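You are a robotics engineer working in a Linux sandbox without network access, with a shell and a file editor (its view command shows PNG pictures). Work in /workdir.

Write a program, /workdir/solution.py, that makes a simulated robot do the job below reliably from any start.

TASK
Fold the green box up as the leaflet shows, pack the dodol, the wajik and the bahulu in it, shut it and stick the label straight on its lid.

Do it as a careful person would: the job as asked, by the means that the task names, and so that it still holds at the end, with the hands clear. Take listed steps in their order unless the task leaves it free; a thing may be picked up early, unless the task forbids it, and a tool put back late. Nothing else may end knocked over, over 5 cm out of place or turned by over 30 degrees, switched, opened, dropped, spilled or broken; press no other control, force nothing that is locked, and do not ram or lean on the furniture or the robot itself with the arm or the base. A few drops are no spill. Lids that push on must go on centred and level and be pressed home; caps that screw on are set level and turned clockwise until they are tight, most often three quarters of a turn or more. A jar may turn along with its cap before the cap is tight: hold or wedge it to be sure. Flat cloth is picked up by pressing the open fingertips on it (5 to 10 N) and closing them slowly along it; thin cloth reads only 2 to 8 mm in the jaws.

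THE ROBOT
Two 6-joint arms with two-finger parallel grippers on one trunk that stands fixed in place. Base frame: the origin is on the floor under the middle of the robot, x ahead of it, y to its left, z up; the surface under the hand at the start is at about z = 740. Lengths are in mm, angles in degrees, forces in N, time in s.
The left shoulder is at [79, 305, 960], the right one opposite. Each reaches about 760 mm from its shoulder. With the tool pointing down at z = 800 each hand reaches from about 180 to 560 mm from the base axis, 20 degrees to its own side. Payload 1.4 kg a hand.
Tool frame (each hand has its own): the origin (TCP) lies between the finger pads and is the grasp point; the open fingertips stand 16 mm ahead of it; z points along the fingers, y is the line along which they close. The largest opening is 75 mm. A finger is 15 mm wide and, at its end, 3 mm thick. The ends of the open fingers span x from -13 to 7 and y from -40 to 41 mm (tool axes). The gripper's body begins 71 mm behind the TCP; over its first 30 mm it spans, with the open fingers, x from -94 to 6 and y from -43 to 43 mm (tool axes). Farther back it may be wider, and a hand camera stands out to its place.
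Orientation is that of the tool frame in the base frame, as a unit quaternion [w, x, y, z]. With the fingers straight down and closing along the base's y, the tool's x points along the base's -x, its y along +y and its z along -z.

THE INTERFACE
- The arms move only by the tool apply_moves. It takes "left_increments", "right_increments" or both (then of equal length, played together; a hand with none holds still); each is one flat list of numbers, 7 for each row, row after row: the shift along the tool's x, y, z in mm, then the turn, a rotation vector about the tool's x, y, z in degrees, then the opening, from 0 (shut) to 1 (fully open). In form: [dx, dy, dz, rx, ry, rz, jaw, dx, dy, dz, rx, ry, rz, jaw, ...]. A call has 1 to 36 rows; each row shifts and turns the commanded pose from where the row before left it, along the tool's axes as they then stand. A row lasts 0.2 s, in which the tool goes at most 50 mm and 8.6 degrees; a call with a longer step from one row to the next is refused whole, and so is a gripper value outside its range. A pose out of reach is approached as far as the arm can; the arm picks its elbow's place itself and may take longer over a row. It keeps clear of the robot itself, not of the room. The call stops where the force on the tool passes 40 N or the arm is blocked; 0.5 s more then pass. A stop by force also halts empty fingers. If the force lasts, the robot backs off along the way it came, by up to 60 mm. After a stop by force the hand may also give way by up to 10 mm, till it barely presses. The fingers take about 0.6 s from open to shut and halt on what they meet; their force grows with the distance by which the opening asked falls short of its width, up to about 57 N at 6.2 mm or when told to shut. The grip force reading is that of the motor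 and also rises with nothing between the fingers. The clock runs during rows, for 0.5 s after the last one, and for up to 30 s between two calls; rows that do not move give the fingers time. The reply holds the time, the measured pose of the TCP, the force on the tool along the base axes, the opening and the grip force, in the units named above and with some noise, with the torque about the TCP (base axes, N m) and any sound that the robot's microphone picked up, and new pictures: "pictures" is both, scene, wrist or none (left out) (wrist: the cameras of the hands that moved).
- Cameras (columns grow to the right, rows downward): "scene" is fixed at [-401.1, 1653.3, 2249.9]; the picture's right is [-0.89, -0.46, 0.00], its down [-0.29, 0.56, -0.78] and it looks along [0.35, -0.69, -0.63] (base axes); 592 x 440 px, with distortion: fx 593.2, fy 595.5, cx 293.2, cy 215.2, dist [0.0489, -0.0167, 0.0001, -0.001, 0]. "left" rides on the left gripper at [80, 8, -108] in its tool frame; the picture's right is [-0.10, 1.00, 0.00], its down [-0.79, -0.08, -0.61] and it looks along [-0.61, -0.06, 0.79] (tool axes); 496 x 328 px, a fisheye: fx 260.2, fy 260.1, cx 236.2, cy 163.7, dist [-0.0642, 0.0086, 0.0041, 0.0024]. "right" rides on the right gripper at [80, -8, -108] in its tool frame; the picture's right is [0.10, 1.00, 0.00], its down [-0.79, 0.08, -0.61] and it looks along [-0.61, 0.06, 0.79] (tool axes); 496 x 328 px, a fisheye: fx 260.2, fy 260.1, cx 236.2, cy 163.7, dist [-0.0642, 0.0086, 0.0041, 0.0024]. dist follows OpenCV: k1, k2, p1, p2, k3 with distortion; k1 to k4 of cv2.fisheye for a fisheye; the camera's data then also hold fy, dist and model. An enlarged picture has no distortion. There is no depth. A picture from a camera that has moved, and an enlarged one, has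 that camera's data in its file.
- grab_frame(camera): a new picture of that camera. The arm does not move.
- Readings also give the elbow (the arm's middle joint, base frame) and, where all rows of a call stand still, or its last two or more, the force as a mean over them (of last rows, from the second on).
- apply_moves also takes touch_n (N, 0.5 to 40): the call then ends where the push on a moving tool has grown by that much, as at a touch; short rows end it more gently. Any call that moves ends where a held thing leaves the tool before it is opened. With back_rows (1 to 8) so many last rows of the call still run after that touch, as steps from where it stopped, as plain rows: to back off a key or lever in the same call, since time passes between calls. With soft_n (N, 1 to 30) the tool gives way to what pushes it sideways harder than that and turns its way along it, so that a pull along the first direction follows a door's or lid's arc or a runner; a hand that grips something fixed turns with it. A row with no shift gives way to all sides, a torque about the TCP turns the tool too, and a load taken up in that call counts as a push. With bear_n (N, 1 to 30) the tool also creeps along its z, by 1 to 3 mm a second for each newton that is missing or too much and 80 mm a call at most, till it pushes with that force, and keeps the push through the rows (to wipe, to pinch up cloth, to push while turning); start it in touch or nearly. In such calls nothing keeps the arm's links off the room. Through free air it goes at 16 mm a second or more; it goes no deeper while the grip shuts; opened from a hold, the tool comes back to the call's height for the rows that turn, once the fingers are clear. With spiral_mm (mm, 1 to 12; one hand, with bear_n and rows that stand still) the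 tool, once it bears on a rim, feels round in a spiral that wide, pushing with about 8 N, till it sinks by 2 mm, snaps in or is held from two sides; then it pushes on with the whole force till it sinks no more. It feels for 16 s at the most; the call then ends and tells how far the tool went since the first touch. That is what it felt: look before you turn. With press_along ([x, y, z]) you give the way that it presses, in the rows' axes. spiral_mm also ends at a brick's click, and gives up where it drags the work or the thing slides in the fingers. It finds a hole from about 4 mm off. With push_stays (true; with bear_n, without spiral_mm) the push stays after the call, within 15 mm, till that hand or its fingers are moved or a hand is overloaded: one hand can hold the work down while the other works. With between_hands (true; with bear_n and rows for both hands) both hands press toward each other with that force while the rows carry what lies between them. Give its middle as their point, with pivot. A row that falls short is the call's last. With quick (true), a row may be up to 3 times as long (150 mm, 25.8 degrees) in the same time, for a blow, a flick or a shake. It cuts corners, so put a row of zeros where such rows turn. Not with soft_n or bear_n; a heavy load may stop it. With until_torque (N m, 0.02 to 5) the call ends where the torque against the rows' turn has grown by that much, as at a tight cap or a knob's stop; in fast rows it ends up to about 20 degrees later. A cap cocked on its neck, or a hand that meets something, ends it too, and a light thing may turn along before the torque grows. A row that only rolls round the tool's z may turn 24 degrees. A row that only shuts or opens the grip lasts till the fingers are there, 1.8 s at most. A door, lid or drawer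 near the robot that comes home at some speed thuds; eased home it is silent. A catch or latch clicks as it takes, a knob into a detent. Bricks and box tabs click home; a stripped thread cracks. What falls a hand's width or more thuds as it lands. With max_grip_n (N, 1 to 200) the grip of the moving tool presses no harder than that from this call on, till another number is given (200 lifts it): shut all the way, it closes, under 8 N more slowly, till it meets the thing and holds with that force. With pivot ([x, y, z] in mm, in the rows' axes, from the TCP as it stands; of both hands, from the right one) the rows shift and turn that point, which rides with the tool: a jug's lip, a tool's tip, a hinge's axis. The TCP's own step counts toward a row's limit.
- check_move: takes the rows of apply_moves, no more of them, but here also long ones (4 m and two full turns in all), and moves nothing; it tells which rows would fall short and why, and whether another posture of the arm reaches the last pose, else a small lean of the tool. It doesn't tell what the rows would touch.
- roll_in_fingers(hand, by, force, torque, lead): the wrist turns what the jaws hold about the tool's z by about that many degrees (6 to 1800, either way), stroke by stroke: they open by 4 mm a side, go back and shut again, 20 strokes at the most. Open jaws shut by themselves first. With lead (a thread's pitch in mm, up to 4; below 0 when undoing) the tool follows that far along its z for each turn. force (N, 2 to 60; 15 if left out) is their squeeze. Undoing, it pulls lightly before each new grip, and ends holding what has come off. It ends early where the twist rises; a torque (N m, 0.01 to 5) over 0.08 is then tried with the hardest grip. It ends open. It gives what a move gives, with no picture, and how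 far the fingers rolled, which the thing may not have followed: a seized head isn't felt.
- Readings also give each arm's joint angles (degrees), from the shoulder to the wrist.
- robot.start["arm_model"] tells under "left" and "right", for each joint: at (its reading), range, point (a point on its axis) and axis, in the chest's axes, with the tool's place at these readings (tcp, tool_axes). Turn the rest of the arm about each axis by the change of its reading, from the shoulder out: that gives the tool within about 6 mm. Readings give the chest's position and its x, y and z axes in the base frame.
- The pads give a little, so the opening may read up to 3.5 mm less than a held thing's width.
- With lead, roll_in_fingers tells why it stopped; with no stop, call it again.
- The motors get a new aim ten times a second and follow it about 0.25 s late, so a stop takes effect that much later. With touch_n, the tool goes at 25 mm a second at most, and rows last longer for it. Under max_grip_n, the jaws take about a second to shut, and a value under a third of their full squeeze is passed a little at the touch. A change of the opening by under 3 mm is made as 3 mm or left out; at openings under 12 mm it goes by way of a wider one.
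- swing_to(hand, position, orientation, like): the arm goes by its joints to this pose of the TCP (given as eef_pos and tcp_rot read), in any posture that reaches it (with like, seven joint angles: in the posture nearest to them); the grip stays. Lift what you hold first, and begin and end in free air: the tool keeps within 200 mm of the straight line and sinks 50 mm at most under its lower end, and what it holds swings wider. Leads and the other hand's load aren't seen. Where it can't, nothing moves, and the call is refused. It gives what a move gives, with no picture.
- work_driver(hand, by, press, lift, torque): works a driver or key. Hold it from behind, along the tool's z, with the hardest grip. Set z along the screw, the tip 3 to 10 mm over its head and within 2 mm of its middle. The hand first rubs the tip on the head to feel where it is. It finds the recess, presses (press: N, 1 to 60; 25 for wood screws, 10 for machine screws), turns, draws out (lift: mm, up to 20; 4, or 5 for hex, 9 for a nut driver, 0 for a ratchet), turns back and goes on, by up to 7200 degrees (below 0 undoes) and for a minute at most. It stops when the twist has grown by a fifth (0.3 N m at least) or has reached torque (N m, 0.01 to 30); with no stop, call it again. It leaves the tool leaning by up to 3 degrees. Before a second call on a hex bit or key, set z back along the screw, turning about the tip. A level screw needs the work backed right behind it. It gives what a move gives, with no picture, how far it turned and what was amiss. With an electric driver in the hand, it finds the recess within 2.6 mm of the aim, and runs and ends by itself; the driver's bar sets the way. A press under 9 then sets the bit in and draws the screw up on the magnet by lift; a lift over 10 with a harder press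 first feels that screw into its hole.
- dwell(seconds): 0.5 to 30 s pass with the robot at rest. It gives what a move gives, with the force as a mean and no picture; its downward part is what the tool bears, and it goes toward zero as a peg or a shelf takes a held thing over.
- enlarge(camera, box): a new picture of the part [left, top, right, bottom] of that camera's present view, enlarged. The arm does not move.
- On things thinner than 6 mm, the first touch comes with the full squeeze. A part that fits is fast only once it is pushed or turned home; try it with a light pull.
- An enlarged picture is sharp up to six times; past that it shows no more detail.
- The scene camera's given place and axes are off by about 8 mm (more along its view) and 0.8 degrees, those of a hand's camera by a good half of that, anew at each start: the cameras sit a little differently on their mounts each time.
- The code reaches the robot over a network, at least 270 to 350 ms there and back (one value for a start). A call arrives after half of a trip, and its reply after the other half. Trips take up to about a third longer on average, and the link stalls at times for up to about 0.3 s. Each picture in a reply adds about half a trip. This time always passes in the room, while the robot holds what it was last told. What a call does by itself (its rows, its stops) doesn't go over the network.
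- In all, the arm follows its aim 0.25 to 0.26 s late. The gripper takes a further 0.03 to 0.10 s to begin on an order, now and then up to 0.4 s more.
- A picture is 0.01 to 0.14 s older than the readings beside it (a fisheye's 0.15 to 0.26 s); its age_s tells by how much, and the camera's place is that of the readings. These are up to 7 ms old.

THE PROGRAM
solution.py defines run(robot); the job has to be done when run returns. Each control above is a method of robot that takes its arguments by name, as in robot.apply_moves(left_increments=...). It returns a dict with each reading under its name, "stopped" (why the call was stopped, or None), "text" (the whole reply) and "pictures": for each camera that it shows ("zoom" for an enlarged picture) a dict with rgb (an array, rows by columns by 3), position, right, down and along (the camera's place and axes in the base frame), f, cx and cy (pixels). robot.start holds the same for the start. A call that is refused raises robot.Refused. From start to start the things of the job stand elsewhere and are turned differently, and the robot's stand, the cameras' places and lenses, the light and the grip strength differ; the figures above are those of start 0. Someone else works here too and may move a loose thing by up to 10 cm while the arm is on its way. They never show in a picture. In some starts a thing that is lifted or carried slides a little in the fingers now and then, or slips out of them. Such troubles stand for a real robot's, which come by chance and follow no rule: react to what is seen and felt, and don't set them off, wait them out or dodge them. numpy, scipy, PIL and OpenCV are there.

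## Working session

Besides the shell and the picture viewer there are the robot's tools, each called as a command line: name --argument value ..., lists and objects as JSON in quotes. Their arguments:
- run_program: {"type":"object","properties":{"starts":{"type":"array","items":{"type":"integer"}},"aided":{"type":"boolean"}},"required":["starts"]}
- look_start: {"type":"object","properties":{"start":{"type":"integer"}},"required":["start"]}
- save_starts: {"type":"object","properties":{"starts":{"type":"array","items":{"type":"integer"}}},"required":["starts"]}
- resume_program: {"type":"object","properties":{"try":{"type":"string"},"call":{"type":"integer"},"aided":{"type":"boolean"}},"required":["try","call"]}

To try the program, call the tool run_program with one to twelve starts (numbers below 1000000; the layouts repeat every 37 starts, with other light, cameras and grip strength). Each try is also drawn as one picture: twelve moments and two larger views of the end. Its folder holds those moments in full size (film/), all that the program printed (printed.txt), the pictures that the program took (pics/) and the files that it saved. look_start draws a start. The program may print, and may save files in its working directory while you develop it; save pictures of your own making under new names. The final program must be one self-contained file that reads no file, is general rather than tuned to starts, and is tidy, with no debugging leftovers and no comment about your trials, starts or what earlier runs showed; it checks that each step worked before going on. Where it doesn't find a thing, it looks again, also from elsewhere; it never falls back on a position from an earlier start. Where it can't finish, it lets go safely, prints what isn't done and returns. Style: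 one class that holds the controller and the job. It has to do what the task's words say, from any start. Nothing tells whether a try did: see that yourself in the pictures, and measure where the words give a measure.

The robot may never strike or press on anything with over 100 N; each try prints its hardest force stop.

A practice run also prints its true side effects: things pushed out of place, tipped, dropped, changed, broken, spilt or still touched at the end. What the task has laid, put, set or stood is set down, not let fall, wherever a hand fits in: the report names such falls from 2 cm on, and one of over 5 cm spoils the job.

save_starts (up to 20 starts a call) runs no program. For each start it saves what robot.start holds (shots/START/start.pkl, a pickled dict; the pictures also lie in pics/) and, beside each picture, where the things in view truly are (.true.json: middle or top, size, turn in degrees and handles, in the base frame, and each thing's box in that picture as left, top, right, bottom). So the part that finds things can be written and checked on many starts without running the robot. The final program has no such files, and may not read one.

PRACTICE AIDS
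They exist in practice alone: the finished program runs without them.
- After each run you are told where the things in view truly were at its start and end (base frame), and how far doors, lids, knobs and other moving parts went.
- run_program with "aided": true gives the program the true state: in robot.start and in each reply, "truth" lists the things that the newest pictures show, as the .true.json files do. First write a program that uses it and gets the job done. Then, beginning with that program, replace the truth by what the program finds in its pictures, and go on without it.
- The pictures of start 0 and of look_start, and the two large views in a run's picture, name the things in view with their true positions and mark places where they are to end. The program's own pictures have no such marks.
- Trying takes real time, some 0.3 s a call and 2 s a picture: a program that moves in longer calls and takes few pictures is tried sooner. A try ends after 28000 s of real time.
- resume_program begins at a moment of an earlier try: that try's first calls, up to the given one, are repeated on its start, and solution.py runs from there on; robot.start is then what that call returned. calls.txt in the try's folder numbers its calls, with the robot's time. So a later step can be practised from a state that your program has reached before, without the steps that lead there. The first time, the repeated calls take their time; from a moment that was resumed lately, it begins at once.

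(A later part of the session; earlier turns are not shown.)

```bash
cd /workdir; python3 an40.py '046_start[578][690]' | grep -v "76\|86" | cut -c200-1100; for n in 56 79; do echo "#### $n"; awk '/=== shut the lid/{c++} c>=1 && c<=3' runs/046_start$n/out.txt | grep -v "^steps" | cut -c1-210; done; sed -n 430,448p runs/046_start80/out.txt | cut -c1-220
```

```text
-1,-1) | slide d(-52,-7,1) w(51,1,1) b(2,-1,0) | bend d(-51,-6,1) w(53,2,1) b(2,-0,0) | slide d(-52,-7,1) w(51,2,1) b(1,0,0) | bend d(-52,-7,1) w(52,2,1) b(2,-1,0) | slide d(-52,-6,1) w(52,1,1) b(2,-1,0) | fold d(-52,-9,0) w(51,-1,1) b(1,-2,-1) | slide d(-52,-9,0) w(51,1,1) b(1,-2,0) | shut d(-54,-7,-1) w(53,1,0) b(1,-2,-1) | shut d(-53,-7,-1) w(53,2,0) b(2,-1,-1) | shut d(-54,-6,-1) w(55,3,1) b(1,0,-1) | shut d(-55,-7,-1) w(57,0,-1) b(2,-0,-1) | shut d(-57,-9,0) w(57,-2,-1) b(2,-1,-1) | shut d(-58,-9,0) w(58,-4,-1) b(1,-3,-1) | shut d(-58,-11,0) w(58,-9,-2) b(1,-6,-1) | shut d(-60,-9,0) w(58,-10,-2) b(1,-8,-2)
(1,-4,0) | slide d(-49,-2,0) w(48,-6,0) b(1,-4,0) | bend d(-48,-1,-1) w(47,-5,0) b(1,-4,0) | slide d(-48,-2,0) w(48,-5,0) b(2,-4,0) | bend d(-49,-1,0) w(47,-4,0) b(1,-3,0) | slide d(-49,1,0) w(47,-4,0) b(1,-2,0) | fold d(-50,-8,1) w(46,10,0) b(0,-9,0) | slide d(-49,-9,1) w(46,9,0) b(1,-10,-1) | shut d(-49,-9,2) w(47,9,0) b(1,-10,0) | shut d(-51,-10,1) w(48,8,0) b(-0,-10,0) | shut d(-50,-7,-2) w(49,6,-1) b(0,-8,0) | shut d(-50,-9,-1) w(50,6,-1) b(1,-8,0) | shut d(-51,-9,0) w(51,2,-2) b(1,-10,0) | shut d(-52,-9,0) w(51,-1,-3) b(-0,-9,0) | shut d(-53,-9,0) w(53,-2,-3) b(0,-9,0) | shut d(-53,-8,0) w(54,-6,-5) b(1,-9,0)
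0) b(-2,1,-1) | bend d(-50,-5,0) w(66,-6,1) b(-2,2,-1) | bend d(-50,-4,-1) w(67,-7,0) b(-1,2,-2) | slide d(-50,-5,-1) w(66,-8,0) b(-2,1,-2) | fold d(-50,-8,0) w(67,-9,0) b(-1,-2,-1) | slide d(-50,-9,0) w(66,-10,0) b(-1,-2,-2) | shut d(-50,-8,0) w(66,-10,0) b(-1,-2,-1) | shut d(-50,-9,0) w(67,-9,0) b(-1,-2,-1) | shut d(-51,-9,0) w(66,-8,0) b(-1,-3,-1) | shut d(-52,-9,0) w(66,-9,0) b(-2,-4,-1) | press d(-52,-9,0) w(67,-9,0) b(-0,-4,-1) | press d(-52,-9,0) w(66,-9,0) b(-1,-4,-2) | shut d(-54,-10,0) w(66,-9,0) b(-2,-6,-1) | shut d(-55,-9,0) w(66,-8,0) b(-1,-7,-1) | press d(-55,-9,-1) w(66,-8,0) b(-2,-6,-2) | press d(-55,-10,0) w(66,-9,0) b(-2,-7,-2) | shut d(-55,-9,0) w(66,-9,0) b(-1,-9,-1) | shut d(-55,-8,0) w(67,-8,0) b(-0,-8,-1)
#### 56
=== shut the lid by left t=1925.0 cost -21 along [ 4.7 -2.1 -8.6] box [356.8 -26.1 -51.1] 
  look left [697] hits 73 0.85 misfit 0 place [356.8 -26.3 -51.1]   0.5s
[698] near t=1935.7 | l tip[ 30.   57.1 198.7] err[-0.1 -0.  -3.6] F[2.1 1.9 0.9] w74.8 g0 B369,-30,741,-52,0 bw=90.6 llw=92.7 lwt=79.3 l=1.4 rbe=89.5 riw=101.1 rlw=91.3 row=89.7 rwt=78.1 tf=50.8
[700] over t=1939.6 | l tip[ 29.4  15.9 145.1] err[-0.9  2.  -0. ] F[-1.  -0.2  4. ] w52.9 g0 B369,-30,741,-52,0 bw=91.2 fw=90.1 llw=92.7 l=15.1 rbe=89.5 riw=101.1 rlw=91.3 row=89.7 rwt=78.1 tf=99.6
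[703] wedge t=1944.3 | l tip[ 33.1  20.1 127.3] err[2.7 4.3 4.5] F[1.7 0.5 5.1] w31.9 g2 B366,-33,741,-52,0 bw=91.2 fw=90.1 llw=92.7 l=12.0 rbe=89.5 riw=101.1 rlw=91.3 row=89.7 rwt=78.1 tf=142.7
[704] down t=1948.5 | l tip[25.5 -2.4 81.7] err[-5.1  9.4  6.4] F[1.  0.5 9.4] w32.2 g5 B351,-39,741,-52,0 bw=91.2 fw=90.1 l=38.2 rbe=89.5 rfe=89.5 riw=101.1 rlw=91.3 row=89.7 rwt=78.1 tf=148.2
[708] f-10 t=1952.8 | l tip[26.1 -2.2 81.1] err[-4.5  9.6  5.8] F[-0.3 -1.  14. ] w32.5 g5 B351,-39,741,-52,0 bw=91.2 fw=90.1 l=38.7 rbe=89.5 rfe=89.5 riw=101.1 rlw=91.3 row=89.7 rwt=78.1 tf=147.9
[710] f-13 t=1960.2 | l tip[26.3 -2.7 80.4] err[-4.2  9.2  5.1] F[ 0.2 -1.4 16.1] w32.5 g7 B351,-39,741,-52,0 bw=91.2 fw=90.1 l=39.3 rbe=89.5 rfe=89.5 riw=101.1 rlw=91.3 row=89.7 rwt=78.1 tf=147.6
[712] f-12 t=1970.5 | l tip[ 25.2 -13.7  86.3] err[-5.4 27.7 16.5] F[-0.8 -0.2 27.3] w75.0 g0 B349,-37,743,-54,2 bw=89.3 fw=90.1 llw=92.6 l=15.1 rbe=89.5 riw=101.1 rlw=91.3 row=89.7 rwt=78.1 tf=108.1
[713] leave t=1973.1 | l tip[ 31.2 -37.3 136.8] err[ 0.7  4.4 -2.9] F[-1.1  0.4 -0.9] w75.0 g0 B342,-44,741,-55,0 bw=90.8 fw=90.1 llw=92.6 l=19.0 rfe=89.5 riw=101.1 rlw=91.3 row=89.7 rwt=78.1 tf=88.5
[715] away t=1976.7 | l tip[ 29.9  56.8 242.2] err[-0.1 -0.1 -3.1] F[-3.4 -1.4 -1.4] w75.0 g0 B342,-44,741,-55,0 bw=90.8 llw=92.6 lwt=79.1 l=19.0 rbe=89.5 riw=101.1 rlw=91.3 row=89.7 rwt=78.1 tf=88.5
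  look left [717] hits 80 0.81 misfit 0 place [329.2 -40.5 -54.1] NEW lid=21(19)~0.9 1.0s
=== shut the lid by left t=1976.7 cost -28 along [ 2.4 -2.3 -9.4] box [329.2 -40.5 -54.1] 
  look left [720] hits 108 0.89 misfit 1 place [329.3 -41.2 -54.4]   0.2s
[721] near t=1984.6 | l tip[  7.   16.3 150.3] err[ 0.6  1.  -4.9] F[0.6 0.1 0.3] w75.0 g0 B342,-44,741,-55,0 bw=90.8 fw=90.1 liw=100.1 llw=92.6 lwt=79.1 l=19.0 riw=101.1 rlw=91.3 rwt=78.1 tf=88.5
[724] over t=1989.7 | l tip[  6.4  -0.4 124. ] err[-0.   1.4 -1.1] F[3.5 0.4 1. ] w59.4 g0 B341,-44,741,-55,0 bw=90.8 fw=90.1 liw=100.1 llw=92.6 lwt=79.1 l=26.9 riw=101.1 rlw=91.3 rwt=78.1 tf=104.6
[728] wedge t=1995.7 | l tip[  5.9   3.  111. ] err[-0.5 -1.9 -1.5] F[-0.3 -0.9  2.6] w32.2 g1 B337,-47,741,-55,0 bw=91.2 fw=90.1 liw=100.1 llw=92.6 lwt=79.1 l=32.8 riw=101.1 rlw=91.3 rwt=78.1 tf=143.4
[729] down t=1999.8 | l tip[  6.2 -15.1  70.6] err[-0.2 -3.7 -3.8] F[ 2.1 -2.1  7.6] w33.0 g6 B337,-47,741,-55,0 bw=91.2 fw=90.1 liw=100.1 llw=92.6 lwt=79.1 l=72.7 riw=101.2 rlw=91.3 rwt=78.1 tf=144.1
[733] home t=2006.8 | l tip[  3.8 -39.9  70.7] err[-2.6  1.9  2. ] F[-0.2  0.3 15.8] w75.0 g0 B337,-46,741,-55,0 bw=90.4 fw=90.1 lfe=89.5 llw=92.6 lwt=79.0 l=82.4 rfe=89.5 rlw=91.3 rwt=78.0 tf=100.7
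[735] press t=2009.0 | l tip[  2.  -40.3  68.3] err[-4.4  1.5 -0.4] F[ 0.3  0.  26.3] w75.0 g0 B337,-46,741,-55,0 bw=90.6 fw=90.1 lfe=89.5 llw=92.6 lwt=79.0 l=82.3 rfe=89.5 rlw=91.3 rwt=78.0 tf=100.7
[738] leave t=2018.0 | l tip[  5.5 -39.7 135.5] err[-0.9  2.  -3.2] F[ 0.1  0.8 -2. ] w75.0 g0 B337,-46,741,-55,0 bw=90.7 fw=90.1 llw=92.6 lwt=79.0 l=50.2 rfe=89.5 riw=101.2 rlw=91.3 rwt=78.0 tf=88.3
[740] away t=2020.6 | l tip[  7.5  17.3 195.8] err[ 1.1  2.  -2.5] F[-2.9 -0.5 -1.2] w75.0 g0 B337,-46,741,-55,0 bw=90.7 fw=90.1 llw=92.6 lwt=79.0 l=50.2 rbe=89.5 riw=101.2 rlw=91.3 rwt=78.0 tf=88.3
  look left [742] hits 143 0.93 misfit 1 place [325.8 -41.7 -54.3] NEW lid=50(50)~1.1 0.6s
=== shut the lid by right t=2020.6 cost -26 along [ 0.   1.4 -9.9] box [325.8 -41.7 -54.3] 
  look right [746] hits 117 0.80 misfit 9 place [323.1 -38.6 -54.3]   0.8s
[747] near t=2034.4 | r tip[  0.8 -20.7 110.4] err[ 4.3 -1.4 -6. ] F[0.1 0.9 1.1] w74.8 g0 B337,-46,741,-55,0 bw=90.7 fw=90.1 lfe=89.5 liw=100.2 llw=92.6 lwt=79.0 l=50.2 rlw=91.3 rwt=78.0 tf=88.3
[750] over t=2039.3 | r tip[ -2.2 -20.  101. ] err[ 1.4 -4.4 -4.7] F[-0.3 -1.6  1.4] w61.0 g0 B337,-46,741,-55,0 bw=90.5 fw=90.1 lfe=89.5 liw=100.2 llw=92.6 lwt=79.0 l=50.7 rlw=91.3 rwt=78.0 tf=93.1
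[754] wedge t=2044.6 | r tip[ -2.7  -3.5 100.9] err[ 0.9  0.  -0.4] F[0.2 1.5 1.4] w31.4 g2 B347,-39,741,-55,0 bw=90.1 fw=90.1 lfe=89.5 liw=100.2 llw=92.6 lwt=79.0 l=54.7 rlw=91.2 rwt=78.0 tf=129.8
[755] down t=2048.6 | r tip[ -2.  -14.9  67.2] err[ 1.5 -3.2 -2.4] F[ 0.1 -1.3  8.9] w36.4 g0 B347,-40,741,-55,0 bw=90.5 fw=90.0 lfe=89.5 liw=100.3 llw=92.6 low=89.7 lwt=79.0 l=78.5 rlw=91.2 tf=120.6
[759] home t=2055.6 | r tip[ -0.9 -34.3  69.4] err[2.5 9.3 5.3] F[ 1.3 -1.2 17.3] w74.5 g0 B338,-47,741,-55,0 bw=90.0 fw=89.3 lfe=89.5 liw=100.3 llw=92.6 lwt=78.9 l=82.8 rlw=91.2 rwt=78.0 tf=98.6
[761] leave t=2058.9 | r tip[ -1.3 -45.  130.4] err[ 2.2 -1.6 -3.7] F[ 1.1 -0.7 -1.2] w74.8 g0 B338,-47,741,-55,0 bw=90.6 fw=89.3 lfe=89.5 liw=100.3 llw=92.6 lwt=78.9 l=61.9 rlw=91.2 rwt=78.0 tf=105.1
[763] away t=2060.9 | r tip[ -0.5 -20.7 156.4] err[ 3.1 -1.6 -3. ] F[-0.1  2.2 -0.6] w74.8 g0 B338,-47,741,-55,0 bw=90.6 fw=89.3 lfe=89.5 liw=100.3 llw=92.6 lwt=78.9 l=61.9 rlw=91.2 rwt=78.0 tf=105.1
  look right [765] hits 120 0.68 misfit 1 place [324.5 -39.2 -53.9] NEW lid=57(62)~0.8 3.5s
#### 79
=== shut the lid by right t=1704.7 cost -21 along [-4.7 -2.1 -8.6] box [ 338.6   25.  -117. ] 
  look right [658] hits 74 0.89 misfit 5 place [ 338.6   25.8 -116.9]  tuck=56(53)~0.9 0.3s
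[659] near t=1716.1 | r tip[-31.   57.2 197.2] err[ 0.2  2.6 -1.9] F[-1.2  1.2  0.1] w74.2 g0 B345,24,741,-117,0 bw=90.9 lbe=89.5 liw=102.8 llw=93.4 low=89.7 lwt=76.4 rlw=92.2 rwt=90.4 tf=52.7
[662] over t=1721.0 | r tip[-30.   19.5 148. ] err[1.4 5.2 1.6] F[-2.1  0.6  4.8] w51.4 g0 B345,24,741,-117,0 bw=91.2 fw=89.4 lbe=89.5 liw=102.8 llw=93.4 low=89.7 lwt=76.4 l=13.6 rlw=92.2 tf=102.9
[666] wedge t=1726.0 | r tip[-34.1  20.2 129.4] err[-2.6  4.2  5.2] F[-0.9  0.2  3.8] w31.0 g1 B341,26,741,-117,0 bw=91.2 fw=89.4 lbe=89.5 liw=102.8 llw=93.4 low=89.7 lwt=76.4 l=11.8 rlw=92.2 tf=142.3
[667] down t=1730.0 | r tip[-33.1  -2.4  83.2] err[-1.4  9.6  6.2] F[-0.4 -0.2  7.9] w32.1 g4 B337,27,741,-117,0 bw=91.2 fw=89.4 lbe=89.5 lfe=89.5 liw=102.8 llw=93.4 low=89.7 lwt=76.4 l=49.4 tf=151.2
[671] home t=1737.0 | r tip[-29.2 -33.3  71.2] err[ 2.6  8.3 -0.4] F[ 2.3  0.1 16.5] w75.0 g0 B332,26,741,-117,0 bw=91.2 fw=89.4 lbe=89.5 lfe=89.5 liw=102.8 llw=93.4 low=89.7 lwt=76.4 l=81.6 tf=101.4
[673] press t=1739.1 | r tip[-26.6 -34.9  69.3] err[ 5.3  6.7 -2.3] F[ 1.5  0.3 22.4] w75.0 g0 B332,26,741,-117,0 bw=91.2 fw=89.5 lbe=89.5 lfe=89.5 liw=102.8 llw=93.4 low=89.7 lwt=76.4 l=81.5 tf=101.4
[676] leave t=1748.0 | r tip[-29.9 -37.2 137.9] err[ 1.7  4.2 -3.7] F[ 0.3 -0.8 -0.2] w75.0 g0 B332,27,741,-117,0 bw=91.2 fw=89.5 lfe=89.5 liw=102.8 llw=93.4 low=89.7 lwt=76.4 l=58.4 rlw=92.2 tf=106.0
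[678] away t=1751.3 | r tip[-32.2  55.6 239.9] err[-1.1  0.8 -2.2] F[ 2.9 -1.7 -2.1] w75.0 g0 B332,27,741,-117,0 bw=91.2 lbe=89.5 liw=102.8 llw=93.4 low=89.7 lwt=76.4 l=58.4 rlw=92.2 rwt=90.3 tf=106.0
  look right [680] hits 54 0.87 misfit 0 place [ 326.4   27.1 -116.3] NEW lid=59(58)~2.4 0.5s
=== shut the lid by left t=1751.3 cost -30 along [ 0.   2.9 -9.6] box [ 326.4   27.1 -116.3] 
  look left [684] hits 119 0.77 misfit 1 place [ 325.8   28.2 -117.1]  lid=54(58)~1.1 1.1s
[685] near t=1766.2 | l tip[ -2.6 -14.4  98.3] err[-2.1 -2.4 -2.2] F[-0.   0.2  0.7] w74.2 g0 B332,27,741,-117,0 bw=91.2 fw=89.5 liw=102.8 llw=93.4 lwt=76.4 l=58.4 riw=89.0 rlw=92.2 rwt=90.3 tf=106.0
[688] over t=1771.3 | l tip[ -2.7 -10.7 101.2] err[-2.2 -3.4 -0.8] F[-0.2 -1.8  0.2] w52.9 g0 B336,25,741,-117,0 bw=90.5 fw=89.5 liw=102.8 llw=93.4 lwt=76.4 l=49.6 riw=89.0 rlw=92.2 rwt=90.3 tf=106.4
[691] wedge t=1775.3 | l tip[  1.3  -1.1 107.4] err[1.8 0.2 6.6] F[-0.   0.3  1.3] w34.6 g1 B344,19,741,-116,0 bw=90.3 fw=89.5 liw=102.8 llw=93.4 lwt=76.4 l=49.4 riw=89.1 rlw=92.2 rwt=90.3 tf=120.6
[692] down t=1779.3 | l tip[ -0.2 -15.6  69.7] err[ 0.3 -4.7 -0.9] F[-0.7 -1.8  5.4] w34.6 g0 B344,19,741,-116,0 bw=90.6 fw=89.5 lfe=89.5 liw=102.8 llw=93.4 lwt=76.4 l=77.8 rlw=92.2 rwt=90.3 tf=114.0
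[696] home t=1786.4 | l tip[ -4.6 -35.8  72.5] err[-4.1  3.   7.4] F[-1.6 -1.9 14.5] w74.8 g0 B343,22,741,-117,0 fw=89.2 lfe=89.5 liw=102.8 llw=93.4 lwt=76.3 l=83.0 rfe=89.5 rlw=92.2 rwt=90.3 tf=95.4
[698] leave t=1789.5 | l tip[ -4.2 -40.3 138.4] err[-3.7 -1.7  3.3] F[ 0.7 -0.3 -2.1] w75.0 g0 B343,22,741,-117,0 fw=89.3 lfe=89.5 liw=102.8 llw=93.4 lwt=76.3 l=63.3 rfe=89.5 rlw=92.2 rwt=90.3 tf=104.3
[700] away t=1791.4 | l tip[ -1.9 -12.8 146.3] err[-1.4 -0.9  2.8] F[-0.6  1.8 -0.4] w75.0 g0 B343,22,741,-117,0 bw=90.1 fw=89.3 lfe=89.5 liw=102.8 llw=93.4 lwt=76.3 l=63.3 rlw=92.2 rwt=90.3 tf=104.3
  look left [702] hits 122 0.71 misfit 7 place [ 334.7   18.4 -116.9] NEW lid=56(63)~0.6 1.1s
=== shut the lid by left t=1791.4 cost -28 along [ 0.   2.8 -9.6] box [ 334.7   18.4 -116.9] 
  look left [705] hits 117 0.77 misfit 2 place [ 334.3   18.3 -117. ]  lid=56(63)~0.6 0.2s
[706] near t=1798.7 | l tip[  1.5 -15.9 105.5] err[-1.2 -3.1 -1.2] F[0.8 0.1 1.5] w75.0 g0 B343,22,741,-117,0 bw=90.1 fw=89.3 llw=93.4 lwt=76.3 l=63.3 rfe=89.5 riw=89.1 rlw=92.2 rwt=90.3 tf=104.3
[709] over t=1803.6 | l tip[  0.4 -13.8 105.5] err[-2.4 -3.7 -0.2] F[-0.3 -1.5  0.7] w50.1 g0 B346,20,741,-117,0 bw=89.9 fw=89.3 llw=93.4 lwt=76.3 l=55.4 rfe=89.5 riw=89.1 rlw=92.2 rwt=90.3 tf=101.8
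[713] wedge t=1808.5 | l tip[  5.7  -4.3 111.6] err[ 2.9 -0.3  7.1] F[-0.4  1.5  2. ] w33.3 g0 B361,11,741,-115,0 bw=89.7 fw=89.3 llw=93.4 lwt=76.3 l=53.2 rfe=89.5 riw=89.1 rlw=92.1 rwt=90.2 tf=100.6
[714] down t=1812.6 | l tip[ 9.1  6.1 96.9] err[ 6.5 18.2 24.2] F[ 0.2 -1.1  9.2] w37.4 g5 B376,0,741,-115,0 bw=88.4 fw=91.2 llw=93.4 lwt=76.2 l=60.9 rfe=89.5 riw=89.3 rlw=92.1 rwt=90.1 tf=99.3
[718] f-4 t=1816.9 | l tip[10.9 10.6 96.1] err[ 8.3 22.6 23.3] F[-0.1 -0.7  9.4] w37.6 g5 B381,-4,741,-115,0 bw=88.8 fw=91.0 llw=93.4 lwt=76.2 l=60.4 rfe=89.5 riw=89.3 rlw=92.1 rwt=90.1 tf=99.7
[720] f-5 t=1824.3 | l tip[10.  10.  95.8] err[ 7.4 22.1 23.1] F[ 0.7 -0.2  9.4] w37.6 g6 B381,-4,741,-115,0 bw=89.2 fw=90.8 llw=93.4 lwt=76.2 l=60.0 rfe=89.5 riw=89.3 rlw=92.1 rwt=90.1 tf=99.9
[722] f-0 t=1834.1 | l tip[  2.7 -15.  179.4] err[-0.2 -4.   0.8] F[ 0.  -0.2 -0.8] w74.7 g0 B378,-1,741,-114,0 fw=90.4 lfe=89.5 llw=93.3 lwt=76.2 l=50.7 rfe=89.5 riw=89.3 rlw=92.1 rwt=90.0 tf=88.8
  look left [723] hits 108 0.58 misfit 0 place [ 368.3    2.6 -114.4] NEW lid=52(51)~1.6 tuck=95(89)~1.3 2.8s
   thing feeder far 999 at [ 335.9 -338.5] -89 off [ 2.5 -6.4] -0.7
   thing wajik far 0 at [389.7 -68.5] 95 off [-12.6  -0.6] -1.1
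   thing dodol far 0 at [386.   37.6] -85 off [-3.8 -4.7] -1.3
   thing bahulu far 0 at [397.4 -15.1] -85 off [2.4 3.5] 0.6
steps 40 snug
=== push the wajik in by left t=1547.1 cost -29 along [ 0.   5.6 -8.3] box [391.  -15.2 -84.6] 
  look left [610] hits 181 0.82 misfit 3 place [391.1 -15.5 -84.5]   0.6s
[611] near t=1557.1 | l tip[98.7  2.1 33.1] err[-0.6 -2.8 -1.5] F[-0.2 -0.4  0.3] w43.7 g0 B402,-18,741,-85,0 bw=89.2 fw=89.3 liw=104.4 rbe=89.5 rfe=89.5 riw=99.0 row=89.6 rwt=80.3 tf=3.8
[614] push t=1563.5 | l tip[110.5   5.2  26. ] err[15.2  0.5 11.4] F[ 3.4 -0.   0.9] w43.5 g0 B402,-19,741,-85,0 bw=89.3 fw=89.3 liw=104.4 rbe=89.5 rfe=89.5 riw=99.4 row=89.6 rwt=79.9 tf=3.8
[616] leave t=1566.7 | l tip[101.8 -21.1 100.4] err[ 1.4 -2.3 -2.3] F[ 1.7  0.4 -0.1] w43.7 g0 B402,-19,741,-85,0 bw=89.3 fw=89.3 lwt=74.7 rbe=89.5 rfe=89.5 riw=99.4 row=89.6 rwt=79.9 tf=3.8
  look left [618] hits 171 0.76 misfit 1 place [392.1 -16.4 -84.3] NEW  0.4s
steps 41 snug
=== push the dodol in by left t=1566.7 cost -29 along [ 0.   5.6 -8.3] box [392.1 -16.4 -84.3] 
  look left [621] hits 252 0.88 misfit 14 place [393.1 -15.2 -84.6]   1.1s
[622] near t=1573.7 | l tip[-103.3    6.    34.3] err[-2.9 -1.2 -1.2] F[0.6 0.2 1.1] w43.7 g0 B402,-19,741,-85,0 bw=89.3 fw=89.3 lbe=89.5 lfe=89.5 liw=104.4 llw=0.9 low=89.7 lwt=74.7 riw=99.4 tf=3.8
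[625] push t=1580.1 | l tip[-99.9   6.8  15.9] err[-3.6 -0.4  0.4] F[-0.5  0.1  0.6] w43.5 g0 B402,-18,741,-85,0 bw=89.3 fw=89.4 lbe=89.5 lfe=89.5 liw=104.7 llw=0.9 low=89.8 lwt=74.4 l=0.6 rfe=89.5 riw=99.4
[627] leave t=1583.2 | l tip[-101.4  -19.6  102.8] err[ 0.4 -2.6 -0.6] F[ 1.2  1.  -1.2] w43.7 g0 B402,-18,741,-85,0 bw=89.3 fw=89.4 lbe=89.5 lfe=89.5 liw=104.7 llw=0.9 low=89.8 lwt=74.4 l=0.6 tf=3.8
  look left [629] hits 237 0.83 misfit 1 place [392.6 -13.8 -85. ] NEW  0.8s
steps 42 snug
```

```bash
cd /workdir; echo "## 79 tuck"; awk '/=== fold the tuck/{c=1} /=== slide/{if(c)exit} c' runs/046_start79/out.txt | cut -c1-200; echo "## 75 label"; awk '/=== press the lid/{c=1} c' runs/046_start75/out.txt | cut -c1-190 | head -42; grep -n "thing label\|thing feeder" runs/046_start75/out.txt | tail -4
```

```text
## 79 tuck
=== fold the tuck by right t=1620.0 cost -2 along [-8.3 -0.2 -5.6] box [ 430.4  130.8 -115.6] 
  look right [641] NONE 0.0s
[642] pinch t=1636.7 | r tip[-36.3  64.1 206. ] err[-2.8  4.8 -0.5] F[-0.3  1.3  5.4] w2.1 g51 B454,120,742,-116,0 bw=90.6 lbe=89.5 liw=102.8 llw=93.5 low=89.7 lwt=76.4 l=5.1 rlw=92.2 rwt=90.4 tf=-7.0
[643] over t=1640.7 | r tip[-35.6  20.8 160.2] err[0.7 0.8 0.3] F[ 0.6 -1.4  4.1] w2.1 g51 B454,121,741,-117,0 bw=91.1 fw=90.8 lfe=89.5 liw=102.8 llw=93.5 low=89.7 lwt=76.4 l=11.1 rlw=92.2 tf=92.3
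[645] back t=1667.6 | r tip[-35.5  28.8 183.3] err[0.8 3.8 0.8] F[-1.1  0.4  2.6] w2.1 g52 B453,121,741,-117,0 bw=91.2 fw=90.6 liw=102.8 llw=93.5 low=89.7 lwt=76.4 l=6.6 rlw=92.2 rwt=90.4 tf=61.5
[646] leave t=1670.0 | r tip[-35.2 -24.9 199.8] err[ 1.1  1.4 -2.7] F[-1.4  0.6 -0.3] w34.0 g0 B453,121,741,-117,0 fw=90.6 lfe=89.5 liw=102.8 llw=93.5 low=89.7 lwt=76.4 l=1.4 rlw=92.2 rwt=90.4 tf=54.9
  look right [648] hits 149 0.79 misfit 2 place [ 450.8  118.7 -117.5] NEW tuck=56(55)~1.2 1.0s
steps 50 shut
## 75 label
=== press the lid home by left t=2038.3 cost -33 along [  0.   0. -10.] box [ 427.6   82.5 -132.5] 
  look left [780] hits 188 0.86 misfit 4 place [ 425.    83.7 -133.1]   1.1s
[781] near t=2052.3 | l tip[  2.4 -41.7  79.8] err[ 2.1 -2.3 -2.3] F[0.3 0.1 0.8] w0.0 g46 B429,76,741,-134,0 bw=91.0 fw=89.1 liw=103.9 llw=92.1 lwt=75.2 l=91.1 riw=91.0 rlw=92.0 rwt=88.3 tf
[785] press t=2066.5 | l tip[  0.5 -41.5  60.8] err[ 0.2 -2.  -5.1] F[-1.   0.3 16.2] w0.0 g46 B429,76,741,-134,0 bw=91.2 fw=89.2 liw=103.9 llw=92.1 lwt=75.2 l=91.3 riw=91.0 rlw=92.0 rwt=88.
[786] leave t=2068.8 | l tip[  0.5 -41.1 134.8] err[ 0.3 -1.9 -1.1] F[-0.4 -1.  -1.3] w0.0 g46 B429,76,741,-134,0 bw=91.2 fw=89.2 liw=103.9 llw=92.1 lwt=75.2 l=91.3 riw=91.0 rlw=92.0 rwt=88.
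  look left [788] hits 219 0.72 misfit 1 place [ 425.4   85.6 -132.9] NEW lid=92(91)~0.8 tuck=90(88)~12.0 1.6s
  look left [790] hits 233 0.88 misfit 2 place [ 424.9   85.6 -132.9]  lid=92(91)~0.9 tuck=90(88)~12.0 0.9s
  look right [792] hits 182 0.65 misfit 1 place [ 425.1   85.7 -132.8]  lid=89(91)~0.6 tuck=90(88)~12.0 1.0s
  look left [794] hits 309 0.88 misfit 5 place [ 425.2   85.3 -132.9]  lid=85(91)~0.4 tuck=100(88)~8.1 0.3s
  look left [797] hits 363 0.81 misfit 10 place [ 424.8   85.1 -132.9]  lid=84(91)~0.5 tuck=89(88)~0.4 0.8s
steps 56 shut
steps 57 label
  look right [800] hits 220 0.87 misfit 1 place [ 424.6   84.9 -132.9]   0.6s
[805] near t=2105.4 | r tip[335.  153.5  92. ] err[ 2.7 -0.2 -3.4] F[-0.1 -1.6  0.6] w43.5 g0 B429,76,741,-134,0 bw=91.2 fw=89.2 l=91.3 rbe=89.5 riw=91.0 rlw=92.0 row=89.6 rwt=88.3 tf=88.3
[808] on t=2108.8 | r tip[333.2 166.1  75.3] err[ 1.7 -2.1  0.3] F[ 2.4 -4.2  7.6] w43.5 g0 B429,76,741,-134,0 bw=91.2 fw=89.2 l=91.3 rbe=89.5 riw=91.0 rlw=92.0 row=89.6 rwt=88.3 tf=88.3
   STOPPED stopped in row 4 (right hand): the force on the tool passed its limit at 50 N (the readings are from after the stop); the commanded pose is now the measured one
SNAG the arm stopped: stopped in row 4 (right hand): the force on the tool passed its limit at 50 N (the readings are from after the stop); the commanded pose is now the measured one
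  look left [815] hits 212 0.74 misfit 0 place [ 424.3   87.2 -133.1] NEW  0.3s
steps 58 label
  look right [817] hits 208 0.79 misfit 3 place [ 425.6   86.5 -132.5]   0.3s
[822] near t=2129.9 | r tip[337.8 152.2  89. ] err[ 8.7 -3.3 -6.4] F[-0.5 -0.6  0.5] w43.9 g0 B429,76,741,-134,0 bw=91.2 fw=89.2 l=91.3 rbe=89.5 riw=91.0 rlw=92.0 row=89.6 rwt=88.3 tf=88.3
   KEY stopped in row 2 (right hand) the force on the tool passed its limit at 40 N (the readings are from after the stop); the commanded pose is now the measured one
   STOPPED stopped in row 2 (right hand): the force on the tool passed its limit at 40 N (the readings are from after the stop); the commanded pose is now the measured one
SNAG the arm stopped: stopped in row 2 (right hand): the force on the tool passed its limit at 40 N (the readings are from after the stop); the commanded pose is now the measured one
  look left [828] hits 197 0.82 misfit 3 place [ 423.7   84.5 -133.2] NEW  0.7s
steps 59 label
  look right [830] hits 179 0.79 misfit 0 place [ 423.6   84.3 -132.9]   0.3s
[835] near t=2149.9 | r tip[326.7 157.7  93.1] err[ 2.2  0.  -2.2] F[-0.2 -0.7  1.1] w43.9 g0 B429,76,741,-134,0 bw=91.2 fw=89.2 l=91.3 rbe=89.5 riw=91.0 rlw=92.0 row=89.6 rwt=88.3 tf=88.3
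   STOPPED stopped in row 2 (right hand): the force on the tool passed its limit at 40 N (the readings are from after the stop); the commanded pose is now the measured one
SNAG the arm stopped: stopped in row 2 (right hand): the force on the tool passed its limit at 40 N (the readings are from after the stop); the commanded pose is now the measured one
  look left [841] hits 169 0.80 misfit 1 place [ 425.2   84.1 -133.3] NEW  1.0s
steps 60 label
  look right [843] hits 180 0.90 misfit 1 place [ 423.3   84.7 -133. ]   0.2s
[848] near t=2169.8 | r tip[327.8 157.5  92.8] err[ 2.6 -1.3 -2.5] F[-0.4  0.4  0. ] w43.9 g0 B429,76,741,-134,0 bw=91.2 fw=89.2 l=91.3 rbe=89.5 riw=91.0 rlw=92.0 row=89.6 rwt=88.3 tf=88.3
[851] on t=2173.3 | r tip[325.3 172.1  74.9] err[ 1.  -1.2 -0.1] F[ 0.1 -2.4  5.5] w43.9 g0 B429,76,741,-134,0 bw=91.2 fw=89.2 l=91.3 rbe=89.5 riw=91.0 rlw=92.0 row=89.6 rwt=88.3 tf=88.3
   STOPPED stopped in row 4 (right hand): the force on the tool passed its limit at 45 N (the readings are from after the stop); the commanded pose is now the measured one
SNAG the arm stopped: stopped in row 4 (right hand): the force on the tool passed its limit at 45 N (the readings are from after the stop); the commanded pose is now the measured one
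  look left [858] hits 201 0.84 misfit 2 place [ 425.7   84.4 -133. ] NEW  0.3s
steps 61 label
  look right [860] hits 211 0.82 misfit 1 place [ 424.8   84.1 -132.9]   0.5s
SNAG the label can't be found
  look left [903] hits 178 0.84 misfit 1 place [ 425.3   84.2 -133.2] NEW  0.6s
448:   thing label far 999 at [ 346.  -257.6] -60 off [4.2 4. ] 0.2
449:   thing feeder far 999 at [ 380.7 -237.7] -60 off [3.1 1.1] 0.2
476:   thing label far 999 at [ 346.  -257.6] -60 off [4.2 4. ] 0.2
477:   thing feeder far 999 at [ 380.7 -237.7] -60 off [3.1 1.1] 0.2
```

```bash
cd /workdir; echo "## 86"; awk '/=== fold front/{c=1} c' runs/046_start86/out.txt | cut -c1-200 | head -24; head -8 runs/046_start86/out.txt | cut -c1-200 | grep -i edge; grep -m1 edge runs/046_start86/out.txt; echo "## 76"; awk '/=== lift the lid/{c++} c>=2' runs/046_start76/out.txt | cut -c1-200 | awk '/=== push right back/{exit} 1' | head -50
```

```text
## 86
=== fold front from 56 to 142 by right t=208.9 cost -23 along [ 5.   4.8 -7.2] box [381.8 106.2  54.1] 
  look right [79] hits 229 0.83 misfit 7 place [380.2 105.4  54.1]   0.1s
   KEY stopped in row 11 (right hand) the held thing left the tool; the commanded pose is now the measured one
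   STOPPED stopped in row 11 (right hand): the held thing left the tool; the commanded pose is now the measured one
[81] pinch t=226.1 | r tip[-75.1 -72.1  34.1] err[-6.7  5.1 -3.5] F[-0.7  1.6  3.6] w3.4 g56 B359,119,741,51,0 fw=31.6 liw=23.1
   KEY stopped in row 10 (right hand) the held thing left the tool; the commanded pose is now the measured one
   STOPPED stopped in row 10 (right hand): the held thing left the tool; the commanded pose is now the measured one
[83] over t=230.6 | r tip[-82.  -19.1  17.2] err[ -6.8  -0.7 -11.2] F[-2.7 -1.   2.6] w0.0 g40 B301,155,745,52,4 fw=15.4 lbe=0.8 liw=23.0
[86] back t=253.4 | r tip[-87.6 -54.1  29.9] err[-12.5   0.5 -11.7] F[-0.6  0.2  0.6] w0.0 g40 B300,159,742,52,0 fw=19.1 lbe=0.8 liw=23.0 riw=24.3
[87] leave t=255.9 | r tip[-75.6 -61.1  95.9] err[-0.7 -0.4 -0.3] F[ 0.4  0.2 -1.1] w34.0 g0 B300,159,742,52,0 fw=19.1 liw=23.0 riw=24.3
   ANCHOR right False [ 0.   0.2 -0.1  0.8  0.3  0.6] 1.299999999999983
  look right [90] hits 289 0.76 misfit 2 place [294.8 163.5  53.1] NEW front=19(19)~0.5 0.7s
steps 5 fold
=== slide by front by right t=258.8 cost -13 along [ 0.   4.4 -9. ] box [294.8 163.5  53.1] to [364.9 133.6  37.1]
  look right [93] hits 230 0.72 misfit 4 place [293.1 164.6  53.2]   0.1s
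   KEY stopped in row 13 (right hand) the held thing left the tool; the commanded pose is now the measured one
   STOPPED stopped in row 13 (right hand): the held thing left the tool; the commanded pose is now the measured one
[95] pinch t=272.9 | r tip[-75.3 -66.9  33.5] err[-3.3  4.6 -6.9] F[-1.1  2.2  2. ] w8.2 g15 B279,172,743,52,2 fw=42.5 lbe=0.8 liw=23.0
   SOUND heard thud
   TEXT heard: thud
SNAG the flap is not in the fingers
  look right [103] NONE 3.0s
   ANCHOR right False [ 0.1 -0.2 -0.1 -0.9  0.3  0.2] 4.599999999999966
  look right [106] NONE 2.4s
edge 236.37930557485333 offset [-1.  -2.8] 1.5128089490483076 t 105.6
## 76
=== lift the lid by left t=371.6 cost -45 along [ 6.4 -4.3 -6.4] box [ 312.9 -200.1  -54.4] 
  look left [146] hits 237 0.83 misfit 2 place [ 311.7 -200.5  -54.5]  li=28(24)~2.7 0.3s
   KEY stopped in row 15 (left hand) the held thing left the tool; the commanded pose is now the measured one
   STOPPED stopped in row 15 (left hand): the held thing left the tool; the commanded pose is now the measured one
[151] pinch t=390.9 | l tip[-53.2 245.   35.2] err[-5.8  2.5  2.8] F[-3.2  0.1  2.3] w2.9 g15 | r tip[119.1  -6.4   1.3] err[-0.9 -3.8 -1.1] F[-0.2 -0.7 20.7] w0.0 g42 B318,-195,742,-53,0 fw=83.2 llw=
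[152] over t=398.3 | l tip[-52.1 -33.9 192.4] err[1.2 2.1 5.8] F[0.  1.9 0.6] w2.9 g17 | r tip[117.6  -6.    1.3] err[-2.4 -3.4 -1. ] F[ 0.1 -2.1 20.8] w0.0 g41 B316,-196,742,-52,1 bw=112.6 fw=83.2 ll
[153] leave t=403.4 | l tip[-52.4 134.4 247.2] err[ 0.8 -3.  -1.8] F[-1.2 -0.7 -1.3] w33.5 g0 | r tip[117.9  -6.3   1.4] err[-2.1 -3.6 -0.9] F[-0.5  0.6 20.4] w0.0 g42 B316,-196,742,-52,0 bw=51.2 fw=8
  look left [155] hits 232 0.93 misfit 2 place [ 311.7 -200.1  -53.1] NEW back=51(51)~0.8 li=28(24)~2.7 0.6s
steps 12 fold
=== slide by front by right t=405.4 cost -33 along [  0.   0. -10.] box [ 311.7 -200.1  -53.1] to [ 305.5 -150.6  -21.1]
   ANCHOR right False [-0.3  0.   0.  -0.   0.7 -0.2] 14.200000000000045
  look right [159] hits 138 0.70 misfit 1 place [ 311.9 -201.7  -53.1]  li=28(24)~2.7 0.4s
[160] pinch t=425.8 | r tip[ 44.3 -56.6  32.6] err[-1.  -2.3 -2.9] F[-0.2 -1.1  1.2] w2.2 g54 B314,-198,741,-52,0 bw=49.4 fw=90.8 lfe=-1.1 llw=1.0 rbe=1.0 riw=23.8 tf=6.8
[162] leave t=431.2 | r tip[ 44.6 -53.2  87.4] err[-0.4  0.9  0.5] F[ 0.3 -1.3 -1.4] w34.2 g0 B310,-146,742,-21,0 bw=43.0 fw=83.3 lfe=-1.1 l=-1.4 rbe=0.9 riw=23.8 tf=6.5
  look right [165] hits 194 0.80 misfit 0 place [ 305.4 -150.8  -21.9] NEW front=84(83)~0.6 back=41(43)~1.1 li=28(24)~2.7 0.9s
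steps 13 fold
SNAG no step can be done with the box where it is
  look left [170] hits 335 0.82 misfit 2 place [ 305.3 -150.1  -22.5] NEW li=27(24)~1.9 0.7s
steps 14 fold
=== push back by left t=465.8 cost -51 along [ 0.  -4.4 -9. ] box [ 305.3 -150.1  -22.5] 
  look left [173] hits 66 0.86 misfit 0 place [ 305.6 -150.2  -22.6]  li=27(24)~2.7 0.8s
[177] over t=492.9 | l tip[27.7 15.  43.1] err[-5.1 -1.2 12.1] F[-2.9  5.7  6.5] w0.0 g42 | r tip[154.2  -0.6   2. ] err[0.1 0.6 0.2] F[ 2.5  1.3 20.8] w0.0 g41 B310,-146,741,-21,0 bw=136.1 fw=83.3 l=
[181] leave t=519.3 | l tip[ 31.2 283.4  93.4] err[-2.3 -3.  -0.8] F[-0.4 -0.5 -0.8] w0.0 g42 | r tip[154.1  -0.7   1.9] err[0.  0.5 0.1] F[ 2.4  0.7 21.3] w0.0 g42 B310,-146,741,-21,0 bw=81.6 fw=83.3
  look left [183] hits 69 0.79 misfit 1 place [ 305.7 -150.3  -22. ] NEW back=84(82)~1.7 lid=-0(-27)~3.7 tuck=9(-37)~2.5 li=27(24)~2.7 0.8s
   INSPECT True {'lid': (0, -27), 'tuck': (9, -37)}
steps 15 fold
=== slide by front by right t=521.4 cost -33 along [  0.   0. -10.] box [ 305.7 -150.3  -22. ] to [ 343.8 -149.   -46. ]
  look right [186] hits 147 0.73 misfit 2 place [ 307.9 -151.6  -21.9]  back=62(82)~2.0 lid=-3(-27)~3.4 tuck=9(-37)~2.5 li=27(24)~2.7 2.3s
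[187] pinch t=542.0 | r tip[ 43.2 -55.5  34. ] err[-2.1 -1.7 -1.5] F[-1.9 -0.2  3.1] w2.2 g54 B310,-148,742,-21,0 bw=79.5 fw=90.3 lfe=-1.1 l=-26.4 rbe=-8.9 riw=23.8 tf=-36.7
[189] leave t=547.0 | r tip[ 43.8 -53.5  88.9] err[-1.2  0.6  0.7] F[-0.1 -0.  -0.8] w34.2 g0 B346,-139,742,-44,0 bw=77.8 fw=83.3 llw=0.9 l=-26.4 rbe=-8.9 rlw=-1.3 tf=-36.7
  look right [191] hits 293 0.88 misfit 9 place [ 343.6 -142.7  -45.6] NEW front=81(83)~0.8 lid=-19(-26)~1.7 tuck=-44(-37)~1.7 lbe=-6(1)~1.4 li=27(24)~2.7 8.7s
steps 16 fold
```

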